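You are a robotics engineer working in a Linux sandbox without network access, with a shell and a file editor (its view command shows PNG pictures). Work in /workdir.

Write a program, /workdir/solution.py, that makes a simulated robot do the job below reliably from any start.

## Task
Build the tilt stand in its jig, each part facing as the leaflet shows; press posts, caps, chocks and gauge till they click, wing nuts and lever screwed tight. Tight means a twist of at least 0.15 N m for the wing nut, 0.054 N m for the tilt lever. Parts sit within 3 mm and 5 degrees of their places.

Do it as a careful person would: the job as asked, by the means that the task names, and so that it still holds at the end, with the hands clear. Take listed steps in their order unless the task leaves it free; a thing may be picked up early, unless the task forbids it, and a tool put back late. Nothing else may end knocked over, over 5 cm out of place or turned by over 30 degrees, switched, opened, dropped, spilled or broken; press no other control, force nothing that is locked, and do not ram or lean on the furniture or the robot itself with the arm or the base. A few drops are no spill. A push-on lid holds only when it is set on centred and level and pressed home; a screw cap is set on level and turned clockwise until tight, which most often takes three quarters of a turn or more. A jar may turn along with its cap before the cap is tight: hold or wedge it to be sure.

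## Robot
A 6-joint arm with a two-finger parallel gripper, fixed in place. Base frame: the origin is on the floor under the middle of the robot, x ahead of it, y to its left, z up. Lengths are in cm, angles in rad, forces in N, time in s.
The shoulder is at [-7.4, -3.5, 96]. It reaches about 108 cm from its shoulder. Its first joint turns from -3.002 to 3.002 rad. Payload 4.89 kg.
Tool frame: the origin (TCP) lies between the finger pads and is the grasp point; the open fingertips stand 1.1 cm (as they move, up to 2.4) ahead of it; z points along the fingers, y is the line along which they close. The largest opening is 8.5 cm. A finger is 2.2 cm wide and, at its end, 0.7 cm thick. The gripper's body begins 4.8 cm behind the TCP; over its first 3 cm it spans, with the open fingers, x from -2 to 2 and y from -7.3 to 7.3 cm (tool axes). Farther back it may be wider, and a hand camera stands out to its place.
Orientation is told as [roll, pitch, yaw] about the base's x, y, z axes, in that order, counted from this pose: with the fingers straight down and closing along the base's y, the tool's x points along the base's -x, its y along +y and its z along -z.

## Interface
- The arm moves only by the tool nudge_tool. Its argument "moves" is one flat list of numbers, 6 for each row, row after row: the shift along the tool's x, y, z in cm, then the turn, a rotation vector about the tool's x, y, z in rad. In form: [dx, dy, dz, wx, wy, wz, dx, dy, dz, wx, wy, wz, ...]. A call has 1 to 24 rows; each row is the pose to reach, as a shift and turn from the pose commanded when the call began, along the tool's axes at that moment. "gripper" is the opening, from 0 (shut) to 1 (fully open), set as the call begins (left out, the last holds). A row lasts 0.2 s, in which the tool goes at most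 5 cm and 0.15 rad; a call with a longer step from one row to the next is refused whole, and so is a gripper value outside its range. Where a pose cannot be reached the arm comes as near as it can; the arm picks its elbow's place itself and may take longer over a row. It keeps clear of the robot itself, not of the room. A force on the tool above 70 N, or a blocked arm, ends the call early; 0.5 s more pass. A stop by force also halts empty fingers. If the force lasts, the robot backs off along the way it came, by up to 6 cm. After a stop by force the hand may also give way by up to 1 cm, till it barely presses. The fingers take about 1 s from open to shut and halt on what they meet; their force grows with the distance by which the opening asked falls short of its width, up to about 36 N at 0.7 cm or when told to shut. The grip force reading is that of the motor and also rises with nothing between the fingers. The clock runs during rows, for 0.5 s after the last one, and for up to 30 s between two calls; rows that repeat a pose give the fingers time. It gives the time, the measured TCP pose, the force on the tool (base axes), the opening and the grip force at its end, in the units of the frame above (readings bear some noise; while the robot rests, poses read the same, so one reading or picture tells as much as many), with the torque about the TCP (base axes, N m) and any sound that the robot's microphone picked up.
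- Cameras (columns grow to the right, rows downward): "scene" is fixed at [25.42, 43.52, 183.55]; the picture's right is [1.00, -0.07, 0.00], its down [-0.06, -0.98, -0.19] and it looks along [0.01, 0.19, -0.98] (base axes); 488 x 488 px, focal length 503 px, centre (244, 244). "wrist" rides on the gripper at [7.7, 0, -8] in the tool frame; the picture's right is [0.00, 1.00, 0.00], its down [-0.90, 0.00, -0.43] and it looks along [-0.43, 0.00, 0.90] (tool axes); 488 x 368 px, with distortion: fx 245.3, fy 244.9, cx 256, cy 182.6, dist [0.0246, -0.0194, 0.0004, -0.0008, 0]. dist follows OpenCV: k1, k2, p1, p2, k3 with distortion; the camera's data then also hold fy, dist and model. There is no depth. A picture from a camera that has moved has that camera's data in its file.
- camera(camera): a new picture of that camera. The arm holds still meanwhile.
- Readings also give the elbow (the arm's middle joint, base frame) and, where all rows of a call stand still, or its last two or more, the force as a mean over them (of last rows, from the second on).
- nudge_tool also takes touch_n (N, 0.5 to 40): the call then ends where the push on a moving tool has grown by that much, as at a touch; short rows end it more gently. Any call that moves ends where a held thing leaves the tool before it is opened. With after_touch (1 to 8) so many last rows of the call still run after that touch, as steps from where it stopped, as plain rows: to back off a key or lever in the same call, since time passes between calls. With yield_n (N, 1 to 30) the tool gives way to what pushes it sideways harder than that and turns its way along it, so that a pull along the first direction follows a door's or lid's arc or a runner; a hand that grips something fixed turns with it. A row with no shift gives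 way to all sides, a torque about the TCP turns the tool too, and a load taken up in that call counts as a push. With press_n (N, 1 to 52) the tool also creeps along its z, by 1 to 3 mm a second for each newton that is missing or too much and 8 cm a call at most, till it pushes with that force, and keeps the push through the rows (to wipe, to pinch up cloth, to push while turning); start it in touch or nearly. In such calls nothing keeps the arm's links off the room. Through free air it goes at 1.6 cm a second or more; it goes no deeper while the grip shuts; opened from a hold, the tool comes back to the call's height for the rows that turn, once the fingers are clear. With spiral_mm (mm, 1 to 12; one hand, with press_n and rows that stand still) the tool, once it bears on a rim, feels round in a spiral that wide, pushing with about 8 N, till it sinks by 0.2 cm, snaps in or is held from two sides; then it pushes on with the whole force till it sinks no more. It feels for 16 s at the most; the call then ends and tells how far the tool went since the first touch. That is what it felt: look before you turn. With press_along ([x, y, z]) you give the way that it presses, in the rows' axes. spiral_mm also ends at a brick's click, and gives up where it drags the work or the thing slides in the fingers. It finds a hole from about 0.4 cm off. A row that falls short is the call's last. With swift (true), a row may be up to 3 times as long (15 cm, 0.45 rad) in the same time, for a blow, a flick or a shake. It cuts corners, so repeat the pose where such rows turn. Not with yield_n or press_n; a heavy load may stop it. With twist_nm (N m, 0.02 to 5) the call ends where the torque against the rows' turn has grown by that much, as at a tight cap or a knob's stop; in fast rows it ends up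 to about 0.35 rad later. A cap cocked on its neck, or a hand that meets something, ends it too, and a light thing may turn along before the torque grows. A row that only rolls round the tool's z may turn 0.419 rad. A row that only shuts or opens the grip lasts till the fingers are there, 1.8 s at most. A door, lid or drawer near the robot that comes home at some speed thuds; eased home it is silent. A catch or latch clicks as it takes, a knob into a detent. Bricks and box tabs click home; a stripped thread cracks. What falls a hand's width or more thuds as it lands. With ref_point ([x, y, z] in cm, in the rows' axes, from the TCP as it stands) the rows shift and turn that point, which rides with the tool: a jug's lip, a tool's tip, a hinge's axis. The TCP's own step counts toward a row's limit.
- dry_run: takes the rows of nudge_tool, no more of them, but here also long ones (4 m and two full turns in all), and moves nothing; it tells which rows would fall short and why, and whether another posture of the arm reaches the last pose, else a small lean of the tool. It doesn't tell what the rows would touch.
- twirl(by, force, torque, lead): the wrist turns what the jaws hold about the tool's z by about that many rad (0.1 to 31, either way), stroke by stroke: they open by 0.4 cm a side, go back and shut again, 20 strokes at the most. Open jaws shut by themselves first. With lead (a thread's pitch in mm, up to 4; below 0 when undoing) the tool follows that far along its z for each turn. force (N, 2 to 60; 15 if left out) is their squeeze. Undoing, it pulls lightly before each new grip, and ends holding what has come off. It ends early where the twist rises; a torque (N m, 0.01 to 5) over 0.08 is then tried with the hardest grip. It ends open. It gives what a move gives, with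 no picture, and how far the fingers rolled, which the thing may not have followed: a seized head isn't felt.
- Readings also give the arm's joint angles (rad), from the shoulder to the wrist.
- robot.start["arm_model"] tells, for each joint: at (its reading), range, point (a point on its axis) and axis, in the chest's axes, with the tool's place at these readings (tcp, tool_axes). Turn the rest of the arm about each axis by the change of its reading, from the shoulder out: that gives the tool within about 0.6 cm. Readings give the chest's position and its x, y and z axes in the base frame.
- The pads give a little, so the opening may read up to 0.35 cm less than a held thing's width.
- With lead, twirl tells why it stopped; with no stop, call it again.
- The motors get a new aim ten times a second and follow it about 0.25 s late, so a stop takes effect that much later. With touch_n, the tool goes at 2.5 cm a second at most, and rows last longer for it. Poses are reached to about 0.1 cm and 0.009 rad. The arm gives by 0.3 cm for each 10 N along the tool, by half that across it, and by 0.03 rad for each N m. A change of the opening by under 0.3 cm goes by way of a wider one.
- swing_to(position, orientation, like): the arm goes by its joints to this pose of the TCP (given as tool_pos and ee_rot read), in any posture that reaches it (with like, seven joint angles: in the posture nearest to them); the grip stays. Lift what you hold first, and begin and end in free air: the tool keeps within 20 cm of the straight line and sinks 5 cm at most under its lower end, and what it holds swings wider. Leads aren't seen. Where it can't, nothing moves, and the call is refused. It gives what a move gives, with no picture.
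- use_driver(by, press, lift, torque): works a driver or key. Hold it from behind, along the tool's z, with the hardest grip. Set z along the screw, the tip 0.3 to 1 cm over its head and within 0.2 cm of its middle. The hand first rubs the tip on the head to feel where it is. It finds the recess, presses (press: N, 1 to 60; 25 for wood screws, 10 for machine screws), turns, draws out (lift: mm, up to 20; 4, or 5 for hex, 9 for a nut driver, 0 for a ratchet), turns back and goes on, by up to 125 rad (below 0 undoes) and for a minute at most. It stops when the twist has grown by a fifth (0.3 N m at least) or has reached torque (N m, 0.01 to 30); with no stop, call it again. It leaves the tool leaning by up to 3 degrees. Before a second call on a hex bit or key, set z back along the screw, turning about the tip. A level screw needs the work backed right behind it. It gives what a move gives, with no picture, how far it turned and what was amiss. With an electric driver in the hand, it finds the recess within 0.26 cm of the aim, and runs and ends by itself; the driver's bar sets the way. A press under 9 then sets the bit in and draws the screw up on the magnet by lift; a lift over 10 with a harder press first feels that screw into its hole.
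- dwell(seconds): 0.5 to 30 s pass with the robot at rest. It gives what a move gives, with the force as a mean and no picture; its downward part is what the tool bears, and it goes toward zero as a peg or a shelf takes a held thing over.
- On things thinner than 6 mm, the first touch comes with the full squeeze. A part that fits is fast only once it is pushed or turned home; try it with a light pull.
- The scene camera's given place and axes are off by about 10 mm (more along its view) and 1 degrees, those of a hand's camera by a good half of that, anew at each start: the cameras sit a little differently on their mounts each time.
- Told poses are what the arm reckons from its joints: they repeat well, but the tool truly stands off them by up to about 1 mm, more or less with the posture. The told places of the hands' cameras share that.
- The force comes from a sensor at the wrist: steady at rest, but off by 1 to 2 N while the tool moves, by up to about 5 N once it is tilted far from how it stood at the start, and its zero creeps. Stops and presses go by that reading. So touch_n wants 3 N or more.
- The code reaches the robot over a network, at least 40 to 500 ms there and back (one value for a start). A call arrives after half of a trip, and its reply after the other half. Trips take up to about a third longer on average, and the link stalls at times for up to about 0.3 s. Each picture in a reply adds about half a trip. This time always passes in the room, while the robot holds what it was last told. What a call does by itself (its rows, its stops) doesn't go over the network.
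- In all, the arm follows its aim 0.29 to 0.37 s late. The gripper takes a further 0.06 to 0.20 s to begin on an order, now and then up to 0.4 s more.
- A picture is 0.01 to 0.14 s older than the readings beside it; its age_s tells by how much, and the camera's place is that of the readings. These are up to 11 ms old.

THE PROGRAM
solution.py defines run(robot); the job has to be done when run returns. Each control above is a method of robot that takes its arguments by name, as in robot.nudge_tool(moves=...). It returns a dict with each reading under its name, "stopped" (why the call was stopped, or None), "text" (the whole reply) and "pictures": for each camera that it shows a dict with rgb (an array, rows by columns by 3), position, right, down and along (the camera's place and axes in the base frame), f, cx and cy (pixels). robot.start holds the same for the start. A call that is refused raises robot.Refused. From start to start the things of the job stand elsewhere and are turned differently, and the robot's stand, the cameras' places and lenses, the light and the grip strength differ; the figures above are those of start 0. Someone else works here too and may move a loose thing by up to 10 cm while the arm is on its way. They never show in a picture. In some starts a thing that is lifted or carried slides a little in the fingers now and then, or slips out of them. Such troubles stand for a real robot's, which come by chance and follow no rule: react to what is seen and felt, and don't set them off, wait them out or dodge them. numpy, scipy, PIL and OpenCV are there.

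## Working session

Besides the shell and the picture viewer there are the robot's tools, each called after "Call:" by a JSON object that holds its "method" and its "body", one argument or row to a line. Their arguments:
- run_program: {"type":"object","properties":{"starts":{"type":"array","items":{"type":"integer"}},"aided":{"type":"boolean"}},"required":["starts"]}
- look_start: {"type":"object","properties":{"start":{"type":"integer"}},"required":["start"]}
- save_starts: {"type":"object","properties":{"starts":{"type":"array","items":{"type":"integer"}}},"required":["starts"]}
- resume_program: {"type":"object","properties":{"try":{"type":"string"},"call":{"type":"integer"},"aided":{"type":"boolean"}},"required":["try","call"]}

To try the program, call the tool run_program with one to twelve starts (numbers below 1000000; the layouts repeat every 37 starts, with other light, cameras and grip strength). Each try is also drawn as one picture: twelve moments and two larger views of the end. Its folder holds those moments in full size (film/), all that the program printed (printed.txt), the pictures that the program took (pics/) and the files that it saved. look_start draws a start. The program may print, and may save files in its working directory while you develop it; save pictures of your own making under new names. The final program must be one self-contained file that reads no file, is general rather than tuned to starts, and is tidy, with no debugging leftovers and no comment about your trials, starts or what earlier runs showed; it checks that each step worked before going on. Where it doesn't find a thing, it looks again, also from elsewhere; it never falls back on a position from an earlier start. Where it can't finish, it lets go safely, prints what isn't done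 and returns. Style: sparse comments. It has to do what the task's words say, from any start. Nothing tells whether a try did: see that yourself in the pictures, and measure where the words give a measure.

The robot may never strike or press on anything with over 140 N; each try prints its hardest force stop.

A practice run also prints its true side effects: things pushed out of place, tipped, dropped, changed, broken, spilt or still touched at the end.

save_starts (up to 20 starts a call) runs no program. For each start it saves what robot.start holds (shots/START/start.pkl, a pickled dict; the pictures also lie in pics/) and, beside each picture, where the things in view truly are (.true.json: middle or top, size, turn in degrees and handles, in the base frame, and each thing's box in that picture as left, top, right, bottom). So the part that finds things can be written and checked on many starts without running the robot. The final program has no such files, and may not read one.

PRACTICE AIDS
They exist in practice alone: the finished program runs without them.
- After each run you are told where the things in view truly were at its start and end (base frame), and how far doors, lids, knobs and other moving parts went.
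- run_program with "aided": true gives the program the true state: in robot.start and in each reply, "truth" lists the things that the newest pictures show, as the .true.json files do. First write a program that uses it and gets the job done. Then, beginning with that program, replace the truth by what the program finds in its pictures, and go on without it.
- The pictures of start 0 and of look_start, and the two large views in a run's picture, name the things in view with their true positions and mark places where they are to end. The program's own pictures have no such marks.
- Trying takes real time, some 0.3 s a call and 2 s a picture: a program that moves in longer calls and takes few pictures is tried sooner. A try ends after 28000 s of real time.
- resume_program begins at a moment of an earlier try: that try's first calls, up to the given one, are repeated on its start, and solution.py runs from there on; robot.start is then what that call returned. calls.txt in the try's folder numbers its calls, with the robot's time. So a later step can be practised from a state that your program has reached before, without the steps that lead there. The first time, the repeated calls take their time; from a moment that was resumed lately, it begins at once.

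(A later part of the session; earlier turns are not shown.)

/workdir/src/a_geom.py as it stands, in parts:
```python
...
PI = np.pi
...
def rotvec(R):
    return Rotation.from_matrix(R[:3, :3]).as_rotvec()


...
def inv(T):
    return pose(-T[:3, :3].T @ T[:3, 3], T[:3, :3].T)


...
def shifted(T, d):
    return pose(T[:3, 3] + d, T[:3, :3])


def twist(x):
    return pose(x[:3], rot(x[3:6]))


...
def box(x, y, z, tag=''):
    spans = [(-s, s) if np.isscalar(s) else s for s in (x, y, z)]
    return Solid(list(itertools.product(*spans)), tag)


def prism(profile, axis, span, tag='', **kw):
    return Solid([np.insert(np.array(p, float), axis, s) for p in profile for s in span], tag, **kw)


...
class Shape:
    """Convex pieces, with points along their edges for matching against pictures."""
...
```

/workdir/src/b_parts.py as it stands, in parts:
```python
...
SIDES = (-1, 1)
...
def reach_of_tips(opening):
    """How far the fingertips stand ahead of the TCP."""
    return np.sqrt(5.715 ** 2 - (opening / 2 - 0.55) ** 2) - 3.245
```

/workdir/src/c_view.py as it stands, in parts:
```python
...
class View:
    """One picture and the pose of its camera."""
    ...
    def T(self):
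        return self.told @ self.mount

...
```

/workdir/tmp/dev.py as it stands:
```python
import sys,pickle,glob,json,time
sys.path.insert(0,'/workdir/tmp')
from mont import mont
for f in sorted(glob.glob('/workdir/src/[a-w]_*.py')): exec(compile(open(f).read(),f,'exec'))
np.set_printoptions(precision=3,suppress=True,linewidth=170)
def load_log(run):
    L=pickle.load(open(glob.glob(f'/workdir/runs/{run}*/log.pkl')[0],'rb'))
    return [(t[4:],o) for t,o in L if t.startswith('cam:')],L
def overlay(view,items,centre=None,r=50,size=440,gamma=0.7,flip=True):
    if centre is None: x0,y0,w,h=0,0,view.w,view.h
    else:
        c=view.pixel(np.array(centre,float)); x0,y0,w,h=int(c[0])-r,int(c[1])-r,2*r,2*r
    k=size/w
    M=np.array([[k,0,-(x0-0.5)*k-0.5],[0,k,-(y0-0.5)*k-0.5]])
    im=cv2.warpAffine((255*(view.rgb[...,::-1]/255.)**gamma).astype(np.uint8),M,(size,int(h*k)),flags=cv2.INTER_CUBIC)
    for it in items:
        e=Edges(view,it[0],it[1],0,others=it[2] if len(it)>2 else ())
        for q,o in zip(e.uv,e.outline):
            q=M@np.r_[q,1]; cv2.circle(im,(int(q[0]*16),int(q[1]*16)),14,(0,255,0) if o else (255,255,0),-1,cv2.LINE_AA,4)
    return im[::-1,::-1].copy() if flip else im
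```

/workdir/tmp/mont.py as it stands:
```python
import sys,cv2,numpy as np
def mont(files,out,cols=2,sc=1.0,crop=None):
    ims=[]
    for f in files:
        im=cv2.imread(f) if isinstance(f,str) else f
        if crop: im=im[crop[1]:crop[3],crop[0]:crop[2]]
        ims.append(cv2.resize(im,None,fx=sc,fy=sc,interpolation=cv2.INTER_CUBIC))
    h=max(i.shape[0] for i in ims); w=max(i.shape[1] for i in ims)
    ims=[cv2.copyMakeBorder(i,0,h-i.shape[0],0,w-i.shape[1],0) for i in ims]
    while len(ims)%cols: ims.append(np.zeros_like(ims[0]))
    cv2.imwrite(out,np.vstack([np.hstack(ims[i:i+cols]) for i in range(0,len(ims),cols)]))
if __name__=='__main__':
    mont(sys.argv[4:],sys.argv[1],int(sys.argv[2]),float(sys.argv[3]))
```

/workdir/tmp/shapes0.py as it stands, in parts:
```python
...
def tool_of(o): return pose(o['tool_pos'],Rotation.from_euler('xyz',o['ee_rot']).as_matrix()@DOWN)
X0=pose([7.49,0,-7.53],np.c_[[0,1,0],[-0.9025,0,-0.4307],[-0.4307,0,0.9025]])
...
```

View /workdir/tmp/a.png

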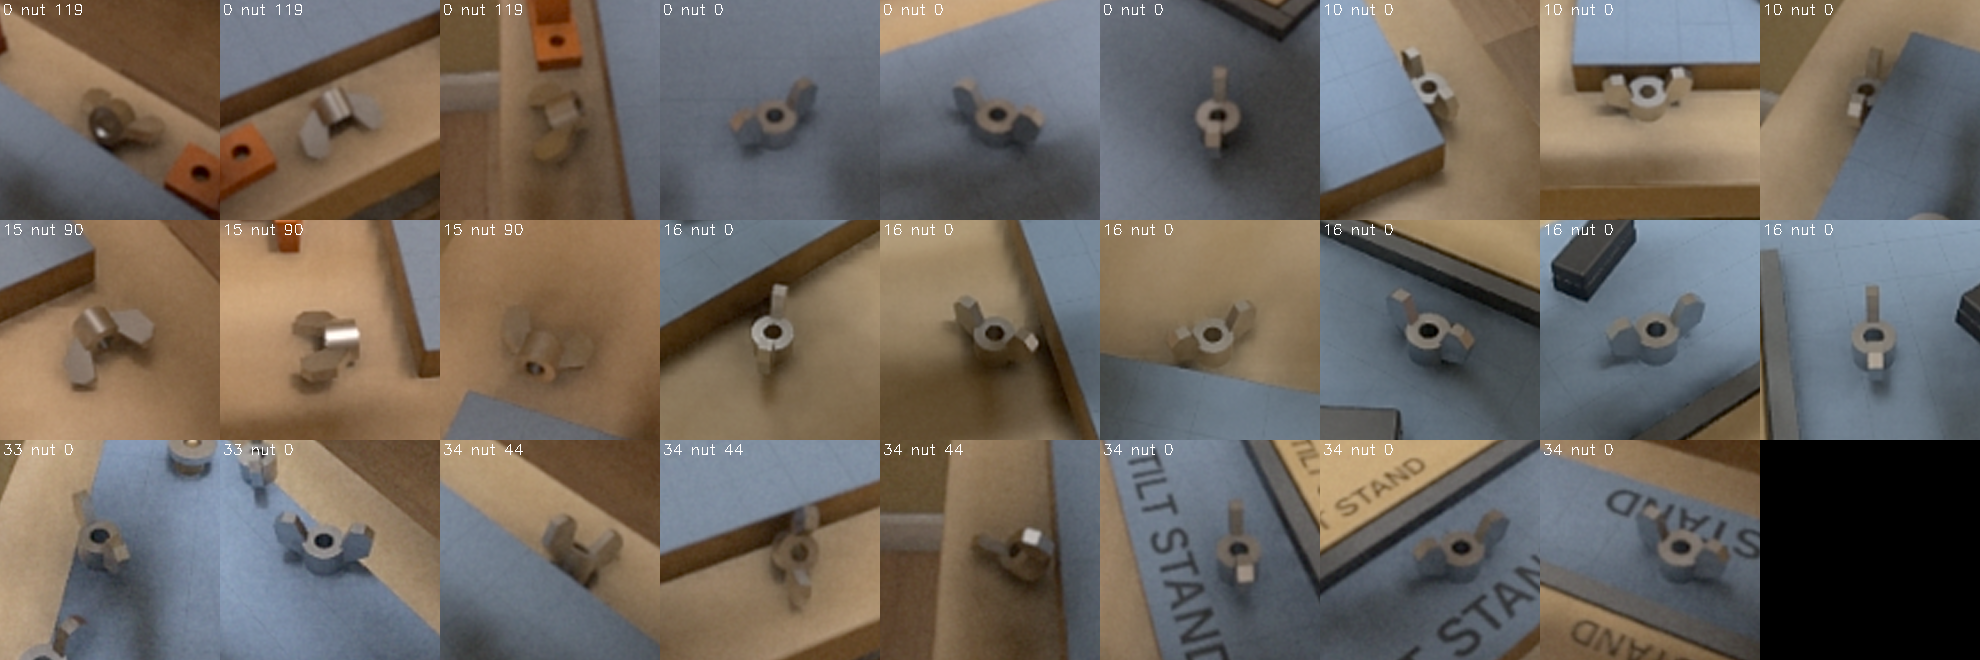

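View /workdir/tmp/b.png

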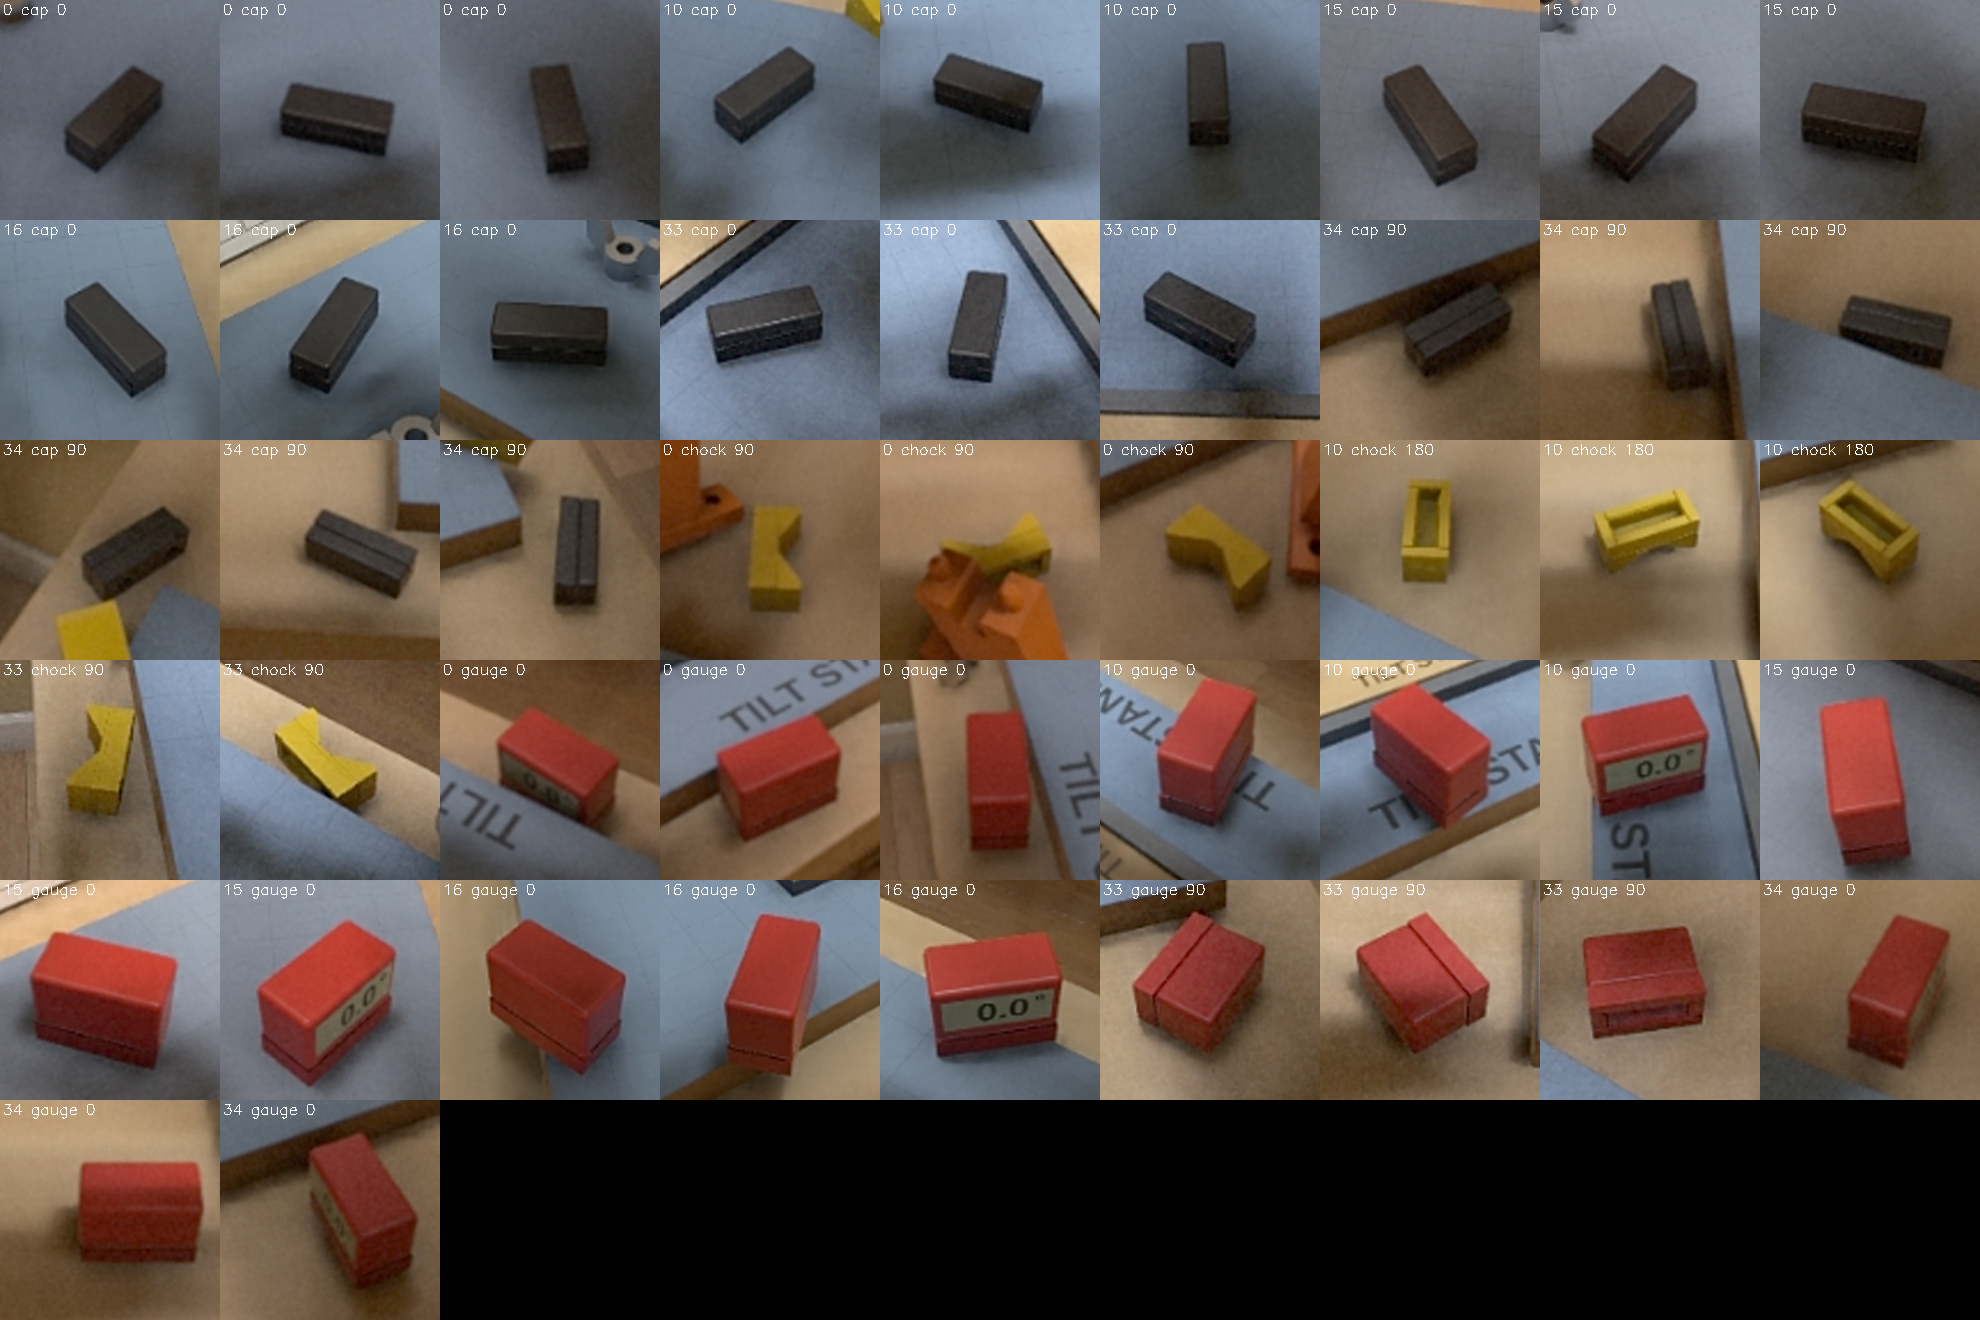

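```bash
cd /workdir && cat > tmp/t.py <<'E'
exec(open('/workdir/tmp/dev.py').read())
ims=[]
for run in ('004','006','007'):
    C,L=load_log(run)
    for t,o in C:
        if t=='jaw':
            print(run,o['_last']['opening'],list(o['pictures']))
            for p in o['pictures'].values(): ims.append((255*(p['rgb'][...,::-1]/255.)**0.5).astype(np.uint8))
mont(ims,'tmp/a.png',3)
mont(sorted(glob.glob('runs/011_start0/film/*'))[3:9],'tmp/b.png',3)
C,L=load_log('011_start0'); print(L[0][1].keys()); print(C[0][1].keys(), C[0][1]['pictures']['wrist'].keys()); print(C[0][1]['text']); print(L[0][1]['truth'])
E
python3 tmp/t.py
```

```text
007 8.51 ['wrist']
007 6.04 ['wrist']
007 4.05 ['wrist']
007 2.03 ['wrist']
007 0.0 ['wrist']
dict_keys(['stopped', 'text', 'clock', 'tool_pos', 'ee_rot', 'force', 'torque', 'opening', 'gripper_force', 'joint angles', 'elbow', 'chest position', 'chest axes', 'truth', 'pictures', 'arm_model'])
dict_keys(['stopped', 'text', 'taken', 'truth', 'pictures', '_last', '_n']) dict_keys(['position', 'right', 'down', 'along', 'f', 'cx', 'cy', 'fy', 'dist', 'model', 'age_s', 'rgb'])
taken
[{'name': 'bearing upright', 'centre': [9.0, 56.0, 77.1], 'size': [1.8, 9.6, 6.2], 'yaw': 94.0, 'tilt': 0, 'foot_top_z': [74.0, 80.2]}, {'name': 'thick washer', 'centre': [3.2, 61.5, 76.8], 'size': [1.8, 1.8, 0.3], 'yaw': 0.0, 'tilt': 0, 'foot_top_z': [76.7, 77.0]}, {'name': 'bearing upright', 'centre': [-9.0, 75.6, 78.0], 'size': [1.8, 9.6, 6.2], 'yaw': -127.0, 'tilt': 13, 'foot_top_z': [74.0, 82.1]}, {'name': 'thick washer', 'centre': [3.2, 67.7, 76.8], 'size': [1.8, 1.8, 0.3], 'yaw': 0.0, 'tilt': 0, 'foot_top_z': [76.7, 77.0]}, {'name': 'tilt platform', 'centre': [50.3, 80.4, 78.0], 'size': [21.2, 13.6, 3.0], 'yaw': 0.0, 'tilt': 0, 'foot_top_z': [76.5, 79.5]}, {'name':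 'wing nut', 'centre': [16.6, 84.6, 76.7], 'size': [3.2, 1.4, 1.9], 'yaw': -55.0, 'tilt': 0, 'foot_top_z': [75.8, 77.7]}, {'name': 'rest post', 'centre': [45.0, 62.5, 78.5], 'size': [1.3, 1.3, 5.4], 'yaw': 0.0, 'tilt': 0, 'foot_top_z': [75.8, 81.2]}, {'name': 'wing nut', 'centre': [16.5, 56.1, 74.6], 'size': [3.2, 1.4, 1.9], 'yaw': 4.0, 'tilt': 119, 'foot_top_z': [73.6, 75.7]}, {'name': 'rest post', 'centre': [50.0, 62.5, 78.5], 'size': [1.3, 1.3, 5.4], 'yaw': 0.0, 'tilt': 0, 'foot_top_z': [75.8, 81.2]}, {'name': 'bearing cap', 'centre': [8.6, 72.4, 76.5], 'size': [1.4, 3.6, 1.4], 'yaw': -124.0, 'tilt': 0, 'foot_top_z': [75.8, 77.2]}, {'name': 'wheel chock', 'centre': [-9.8, 81.1, 74.8], 'size': [1.6, 3.5, 1.7], 'yaw': 106.0, 'tilt': 90, 'foot_top_z': [74.0, 75.6]}, {'name': 'bearing cap', 'centre': [-9.8, 67.3, 74.7], 'size': [1.4, 3.6, 1.4], 'yaw': -165.0, 'tilt': 0, 'foot_top_z': [74.0, 75.4]}, {'name': 'wheel chock', 'centre': [5.3, 80.8, 76.6], 'size': [1.6, 3.5, 1.7], 'yaw': -10.0, 'tilt': 0, 'foot_top_z': [75.8, 77.5]}, {'name': 'angle gauge', 'centre': [24.3, 56.5, 75.5], 'size': [3.8, 2.0, 3.0], 'yaw': 172.0, 'tilt': 0, 'foot_top_z': [74.0, 77.0]}, {'name': 'tilt lever', 'centre': [66.4, 70.1, 74.9], 'size': [2.3, 2.3, 6.8], 'yaw': 118.0, 'tilt': 85, 'foot_top_z': [73.0, 76.8]}]
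```

View /workdir/tmp/a.png

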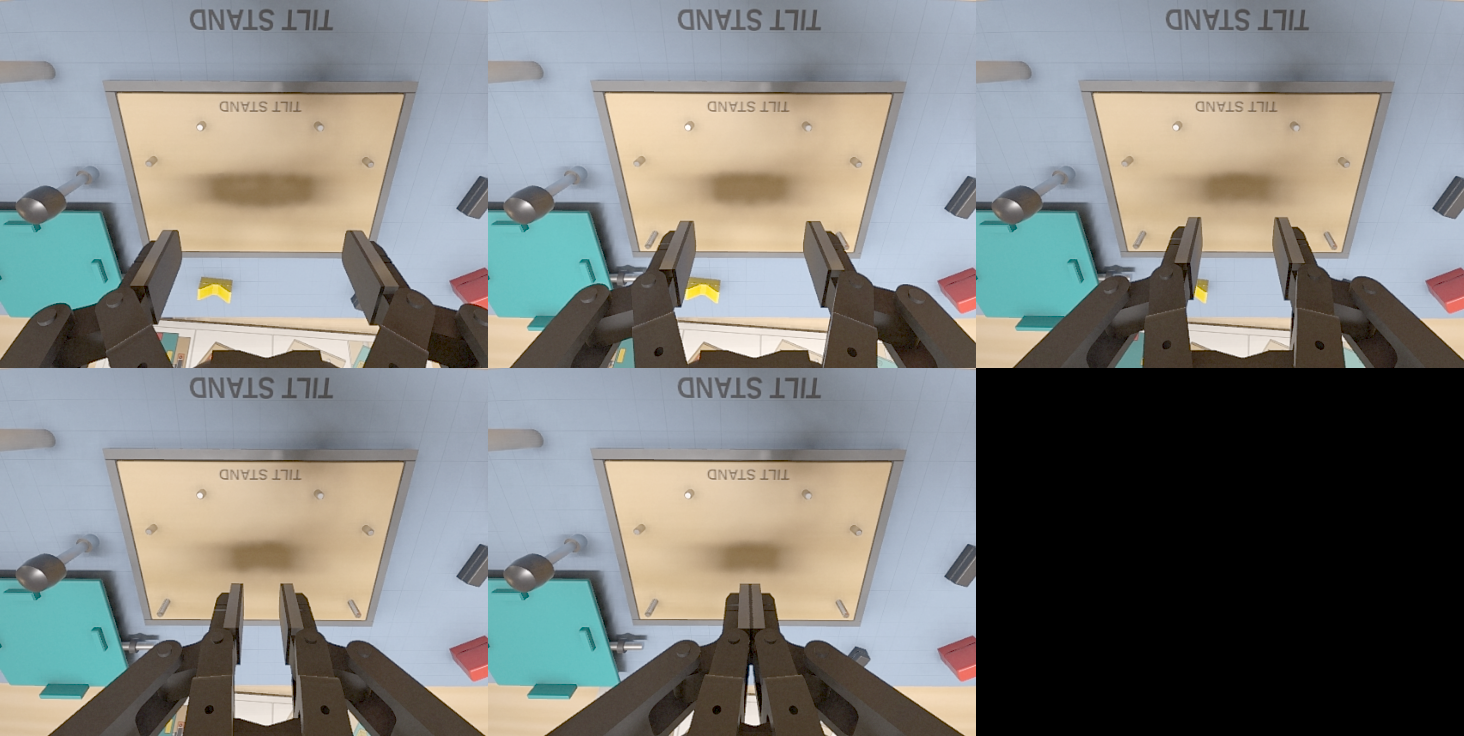

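View /workdir/tmp/b.png

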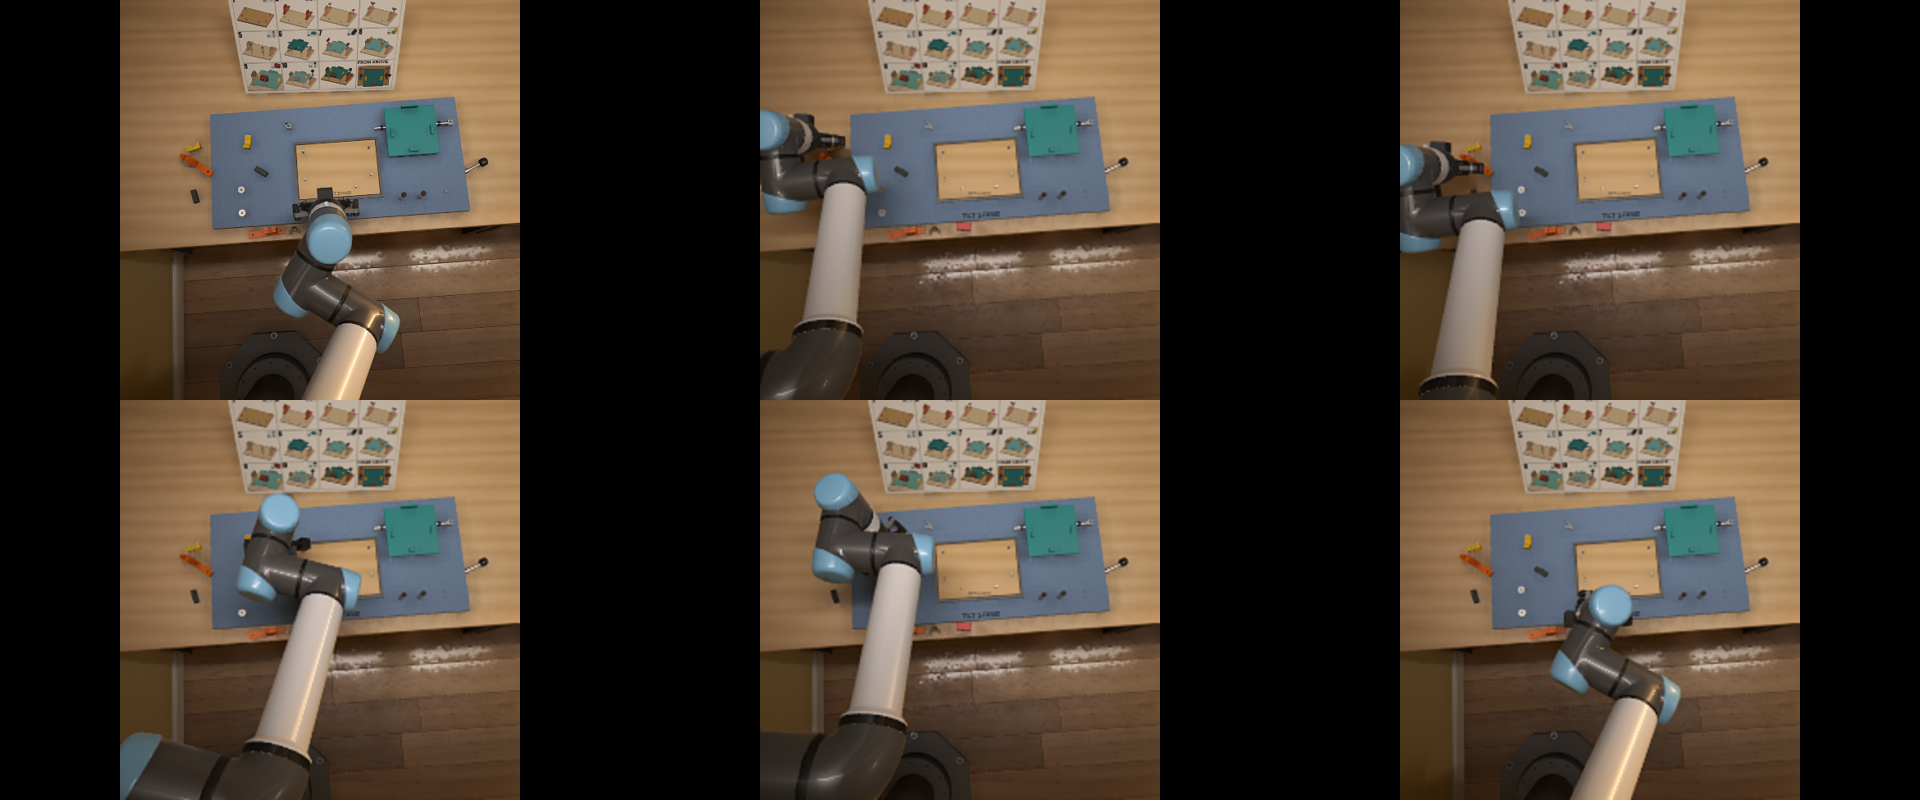

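```bash
cd /workdir && cat > tmp/t.py <<'E'
exec(open('/workdir/tmp/dev.py').read()); exec(open('/workdir/tmp/shapes0.py').read())
def hand(w):
    h,t=w/2,reach_of_tips(w); S=[]
    k=np.array([h+0.72,t-4.45]); o=np.array([h+2.6,t-5.1]); b=np.array([1.27,-7.7]); 
    def link(a,b,r): return [p+r*np.array([np.cos(u),np.sin(u)]) for p in (np.array(a),np.array(b)) for u in np.arange(6)*PI/3]
    d=np.array([3.06,-8.35]); 
    a=np.arctan2(h-0.55,t+3.245); e=d+3.15*np.array([np.sin(a+0.88),np.cos(a+0.88)])
    for s in SIDES:
        m=np.array([s,1])
        S+=[box(1.1,(s*h,s*(h+0.7)),(t-3.75,t)),
            prism(m*np.array([(h+0.7,t-0.3),(h+1.35,t-1.6),(h+1.4,t-3.6),(h+3,t-4.7),(h+2.6,t-5.7),(h+0.2,t-4.6)]),0,(-0.75,0.75)),
            prism(m*np.array(link(b,k,0.6)),0,(-1.95,1.95)),prism(m*np.array(link(o,e,0.6)),0,(-1.35,1.35))]
    S+=[box(1.95,4,(-9,-6.6)),box(3.75,4.2,(-14,-7.6))]
    return Shape(S,step=0.15)
ims=[]
C,L=load_log('007')
for t,o in C:
    if t=='jaw':
        v=View(o['pictures']['wrist']); v.f=v.f*0.996; v.told=shifted(v.told,[-0.012,0.059,-0.046]); v.mount=twist(np.array([-0.289,-0.126,-1.816,0.005,-0.003,-0.002]))
        ims.append(overlay(v,[(hand(o['_last']['opening']),tool_of(o['_last']))],size=976,gamma=0.45,flip=False)[380:])
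mont(ims,'tmp/a.png',2)
E
python3 tmp/t.py
```

```text
(no output)
```

View /workdir/tmp/a.png

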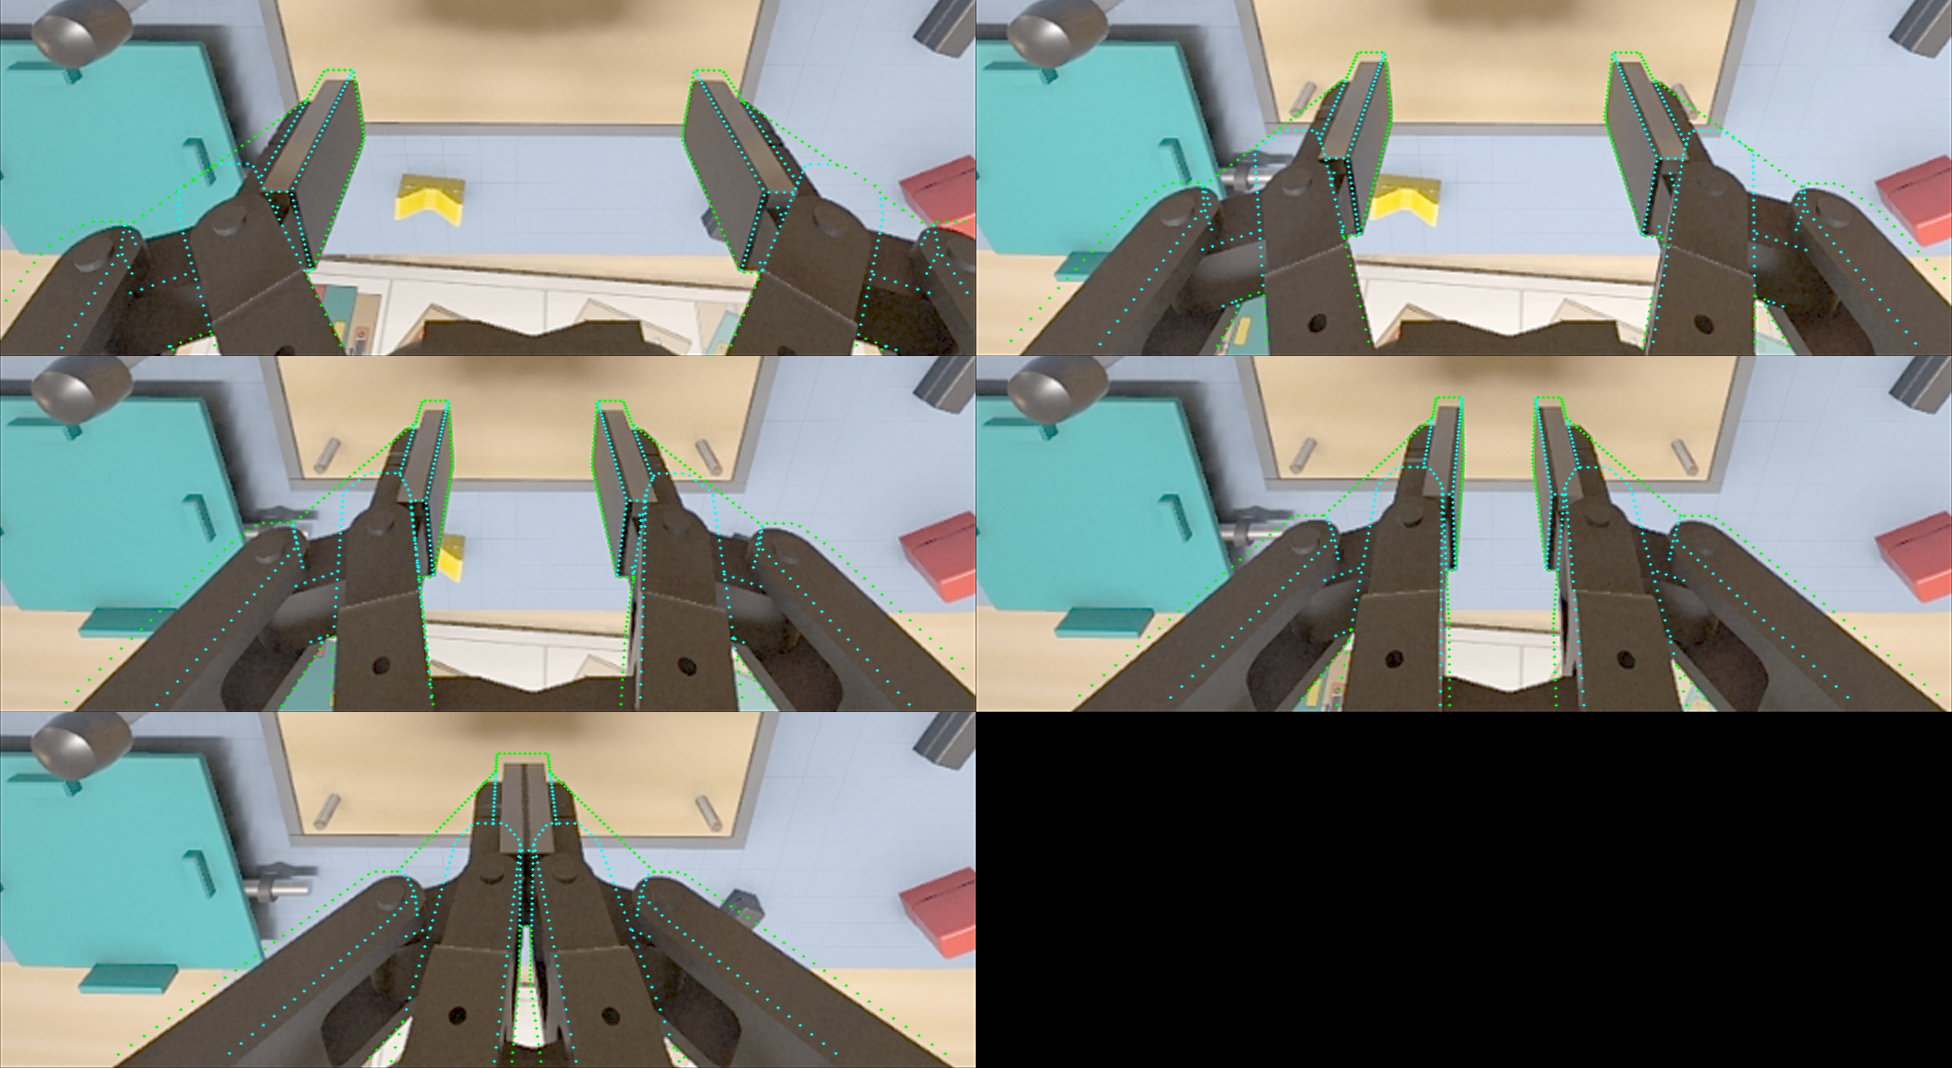

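```bash
cd /workdir && cat > tmp/t.py <<'E'
exec(open('/workdir/tmp/dev.py').read()); exec(open('/workdir/tmp/shapes0.py').read())
for r in ('0','10','15','16','33','34'):
    C,L=load_log('011_start'+r)
    A=[]
    for t,o in C:
        if 'wrist' not in o['pictures']: continue
        v=View(o['pictures']['wrist']); T=tool_of(o['_last']); A.append((T,v.told))
    # told = shift + T@M
    H=np.vstack([np.c_[T[:3,:3],np.eye(3)] for T,c in A]); b=np.concatenate([c[:3,3]-T[:3,3] for T,c in A]); x=np.linalg.lstsq(H,b,rcond=None)[0]
    res=(H@x-b).reshape(-1,3); R=np.array([rotvec(inv(X0)@inv(T)@c) for T,c in A])
    print(r,x,np.abs(res).max(),res.std(),R.mean(0),R.std(0)*1000, L[0][1]['chest position'],[C[0][1]['pictures']['wrist'][k] for k in ('f','fy','cx','cy')])
E
python3 tmp/t.py
```

```text
0 [ 7.698 -0.003 -7.98  -0.059 -0.033 -0.019] 0.09395806583791444 0.022091096441291192 [ 0.     0.001 -0.001] [0.678 0.869 0.702] [-0.01, 0.01, 96.01] [245.3, 244.9, 256.0, 182.6]
10 [ 7.701  0.005 -8.002 -0.036 -0.055 -0.043] 0.07569369094501699 0.02491562892461729 [ 0. -0.  0.] [0.905 0.942 1.333] [-0.01, -0.02, 96.02] [245.3, 244.9, 256.0, 182.6]
15 [ 7.685 -0.001 -8.012  0.047 -0.034 -0.045] 0.08283474531561996 0.024003235835601648 [ 0.001  0.    -0.   ] [0.785 0.628 1.029] [-0.01, -0.01, 96.01] [245.3, 244.9, 256.0, 182.6]
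16 [ 7.69   0.    -7.99  -0.002 -0.05  -0.018] 0.04122571271394815 0.016038859255865897 [ 0.     0.001 -0.001] [0.771 0.831 0.667] [-0.01, 0.01, 96.01] [245.3, 244.9, 256.0, 182.6]
33 [ 7.69  -0.007 -7.993 -0.038  0.066 -0.033] 0.04619699030112567 0.01836516830548422 [ 0.001 -0.     0.001] [0.868 1.303 1.278] [0.0, -0.0, 95.99] [245.3, 244.9, 256.0, 182.6]
34 [ 7.693 -0.001 -7.982  0.031 -0.041 -0.013] 0.04113489265031056 0.01714200585699598 [ 0.001 -0.001  0.001] [0.706 0.797 0.772] [0.0, -0.01, 95.99] [245.3, 244.9, 256.0, 182.6]
```

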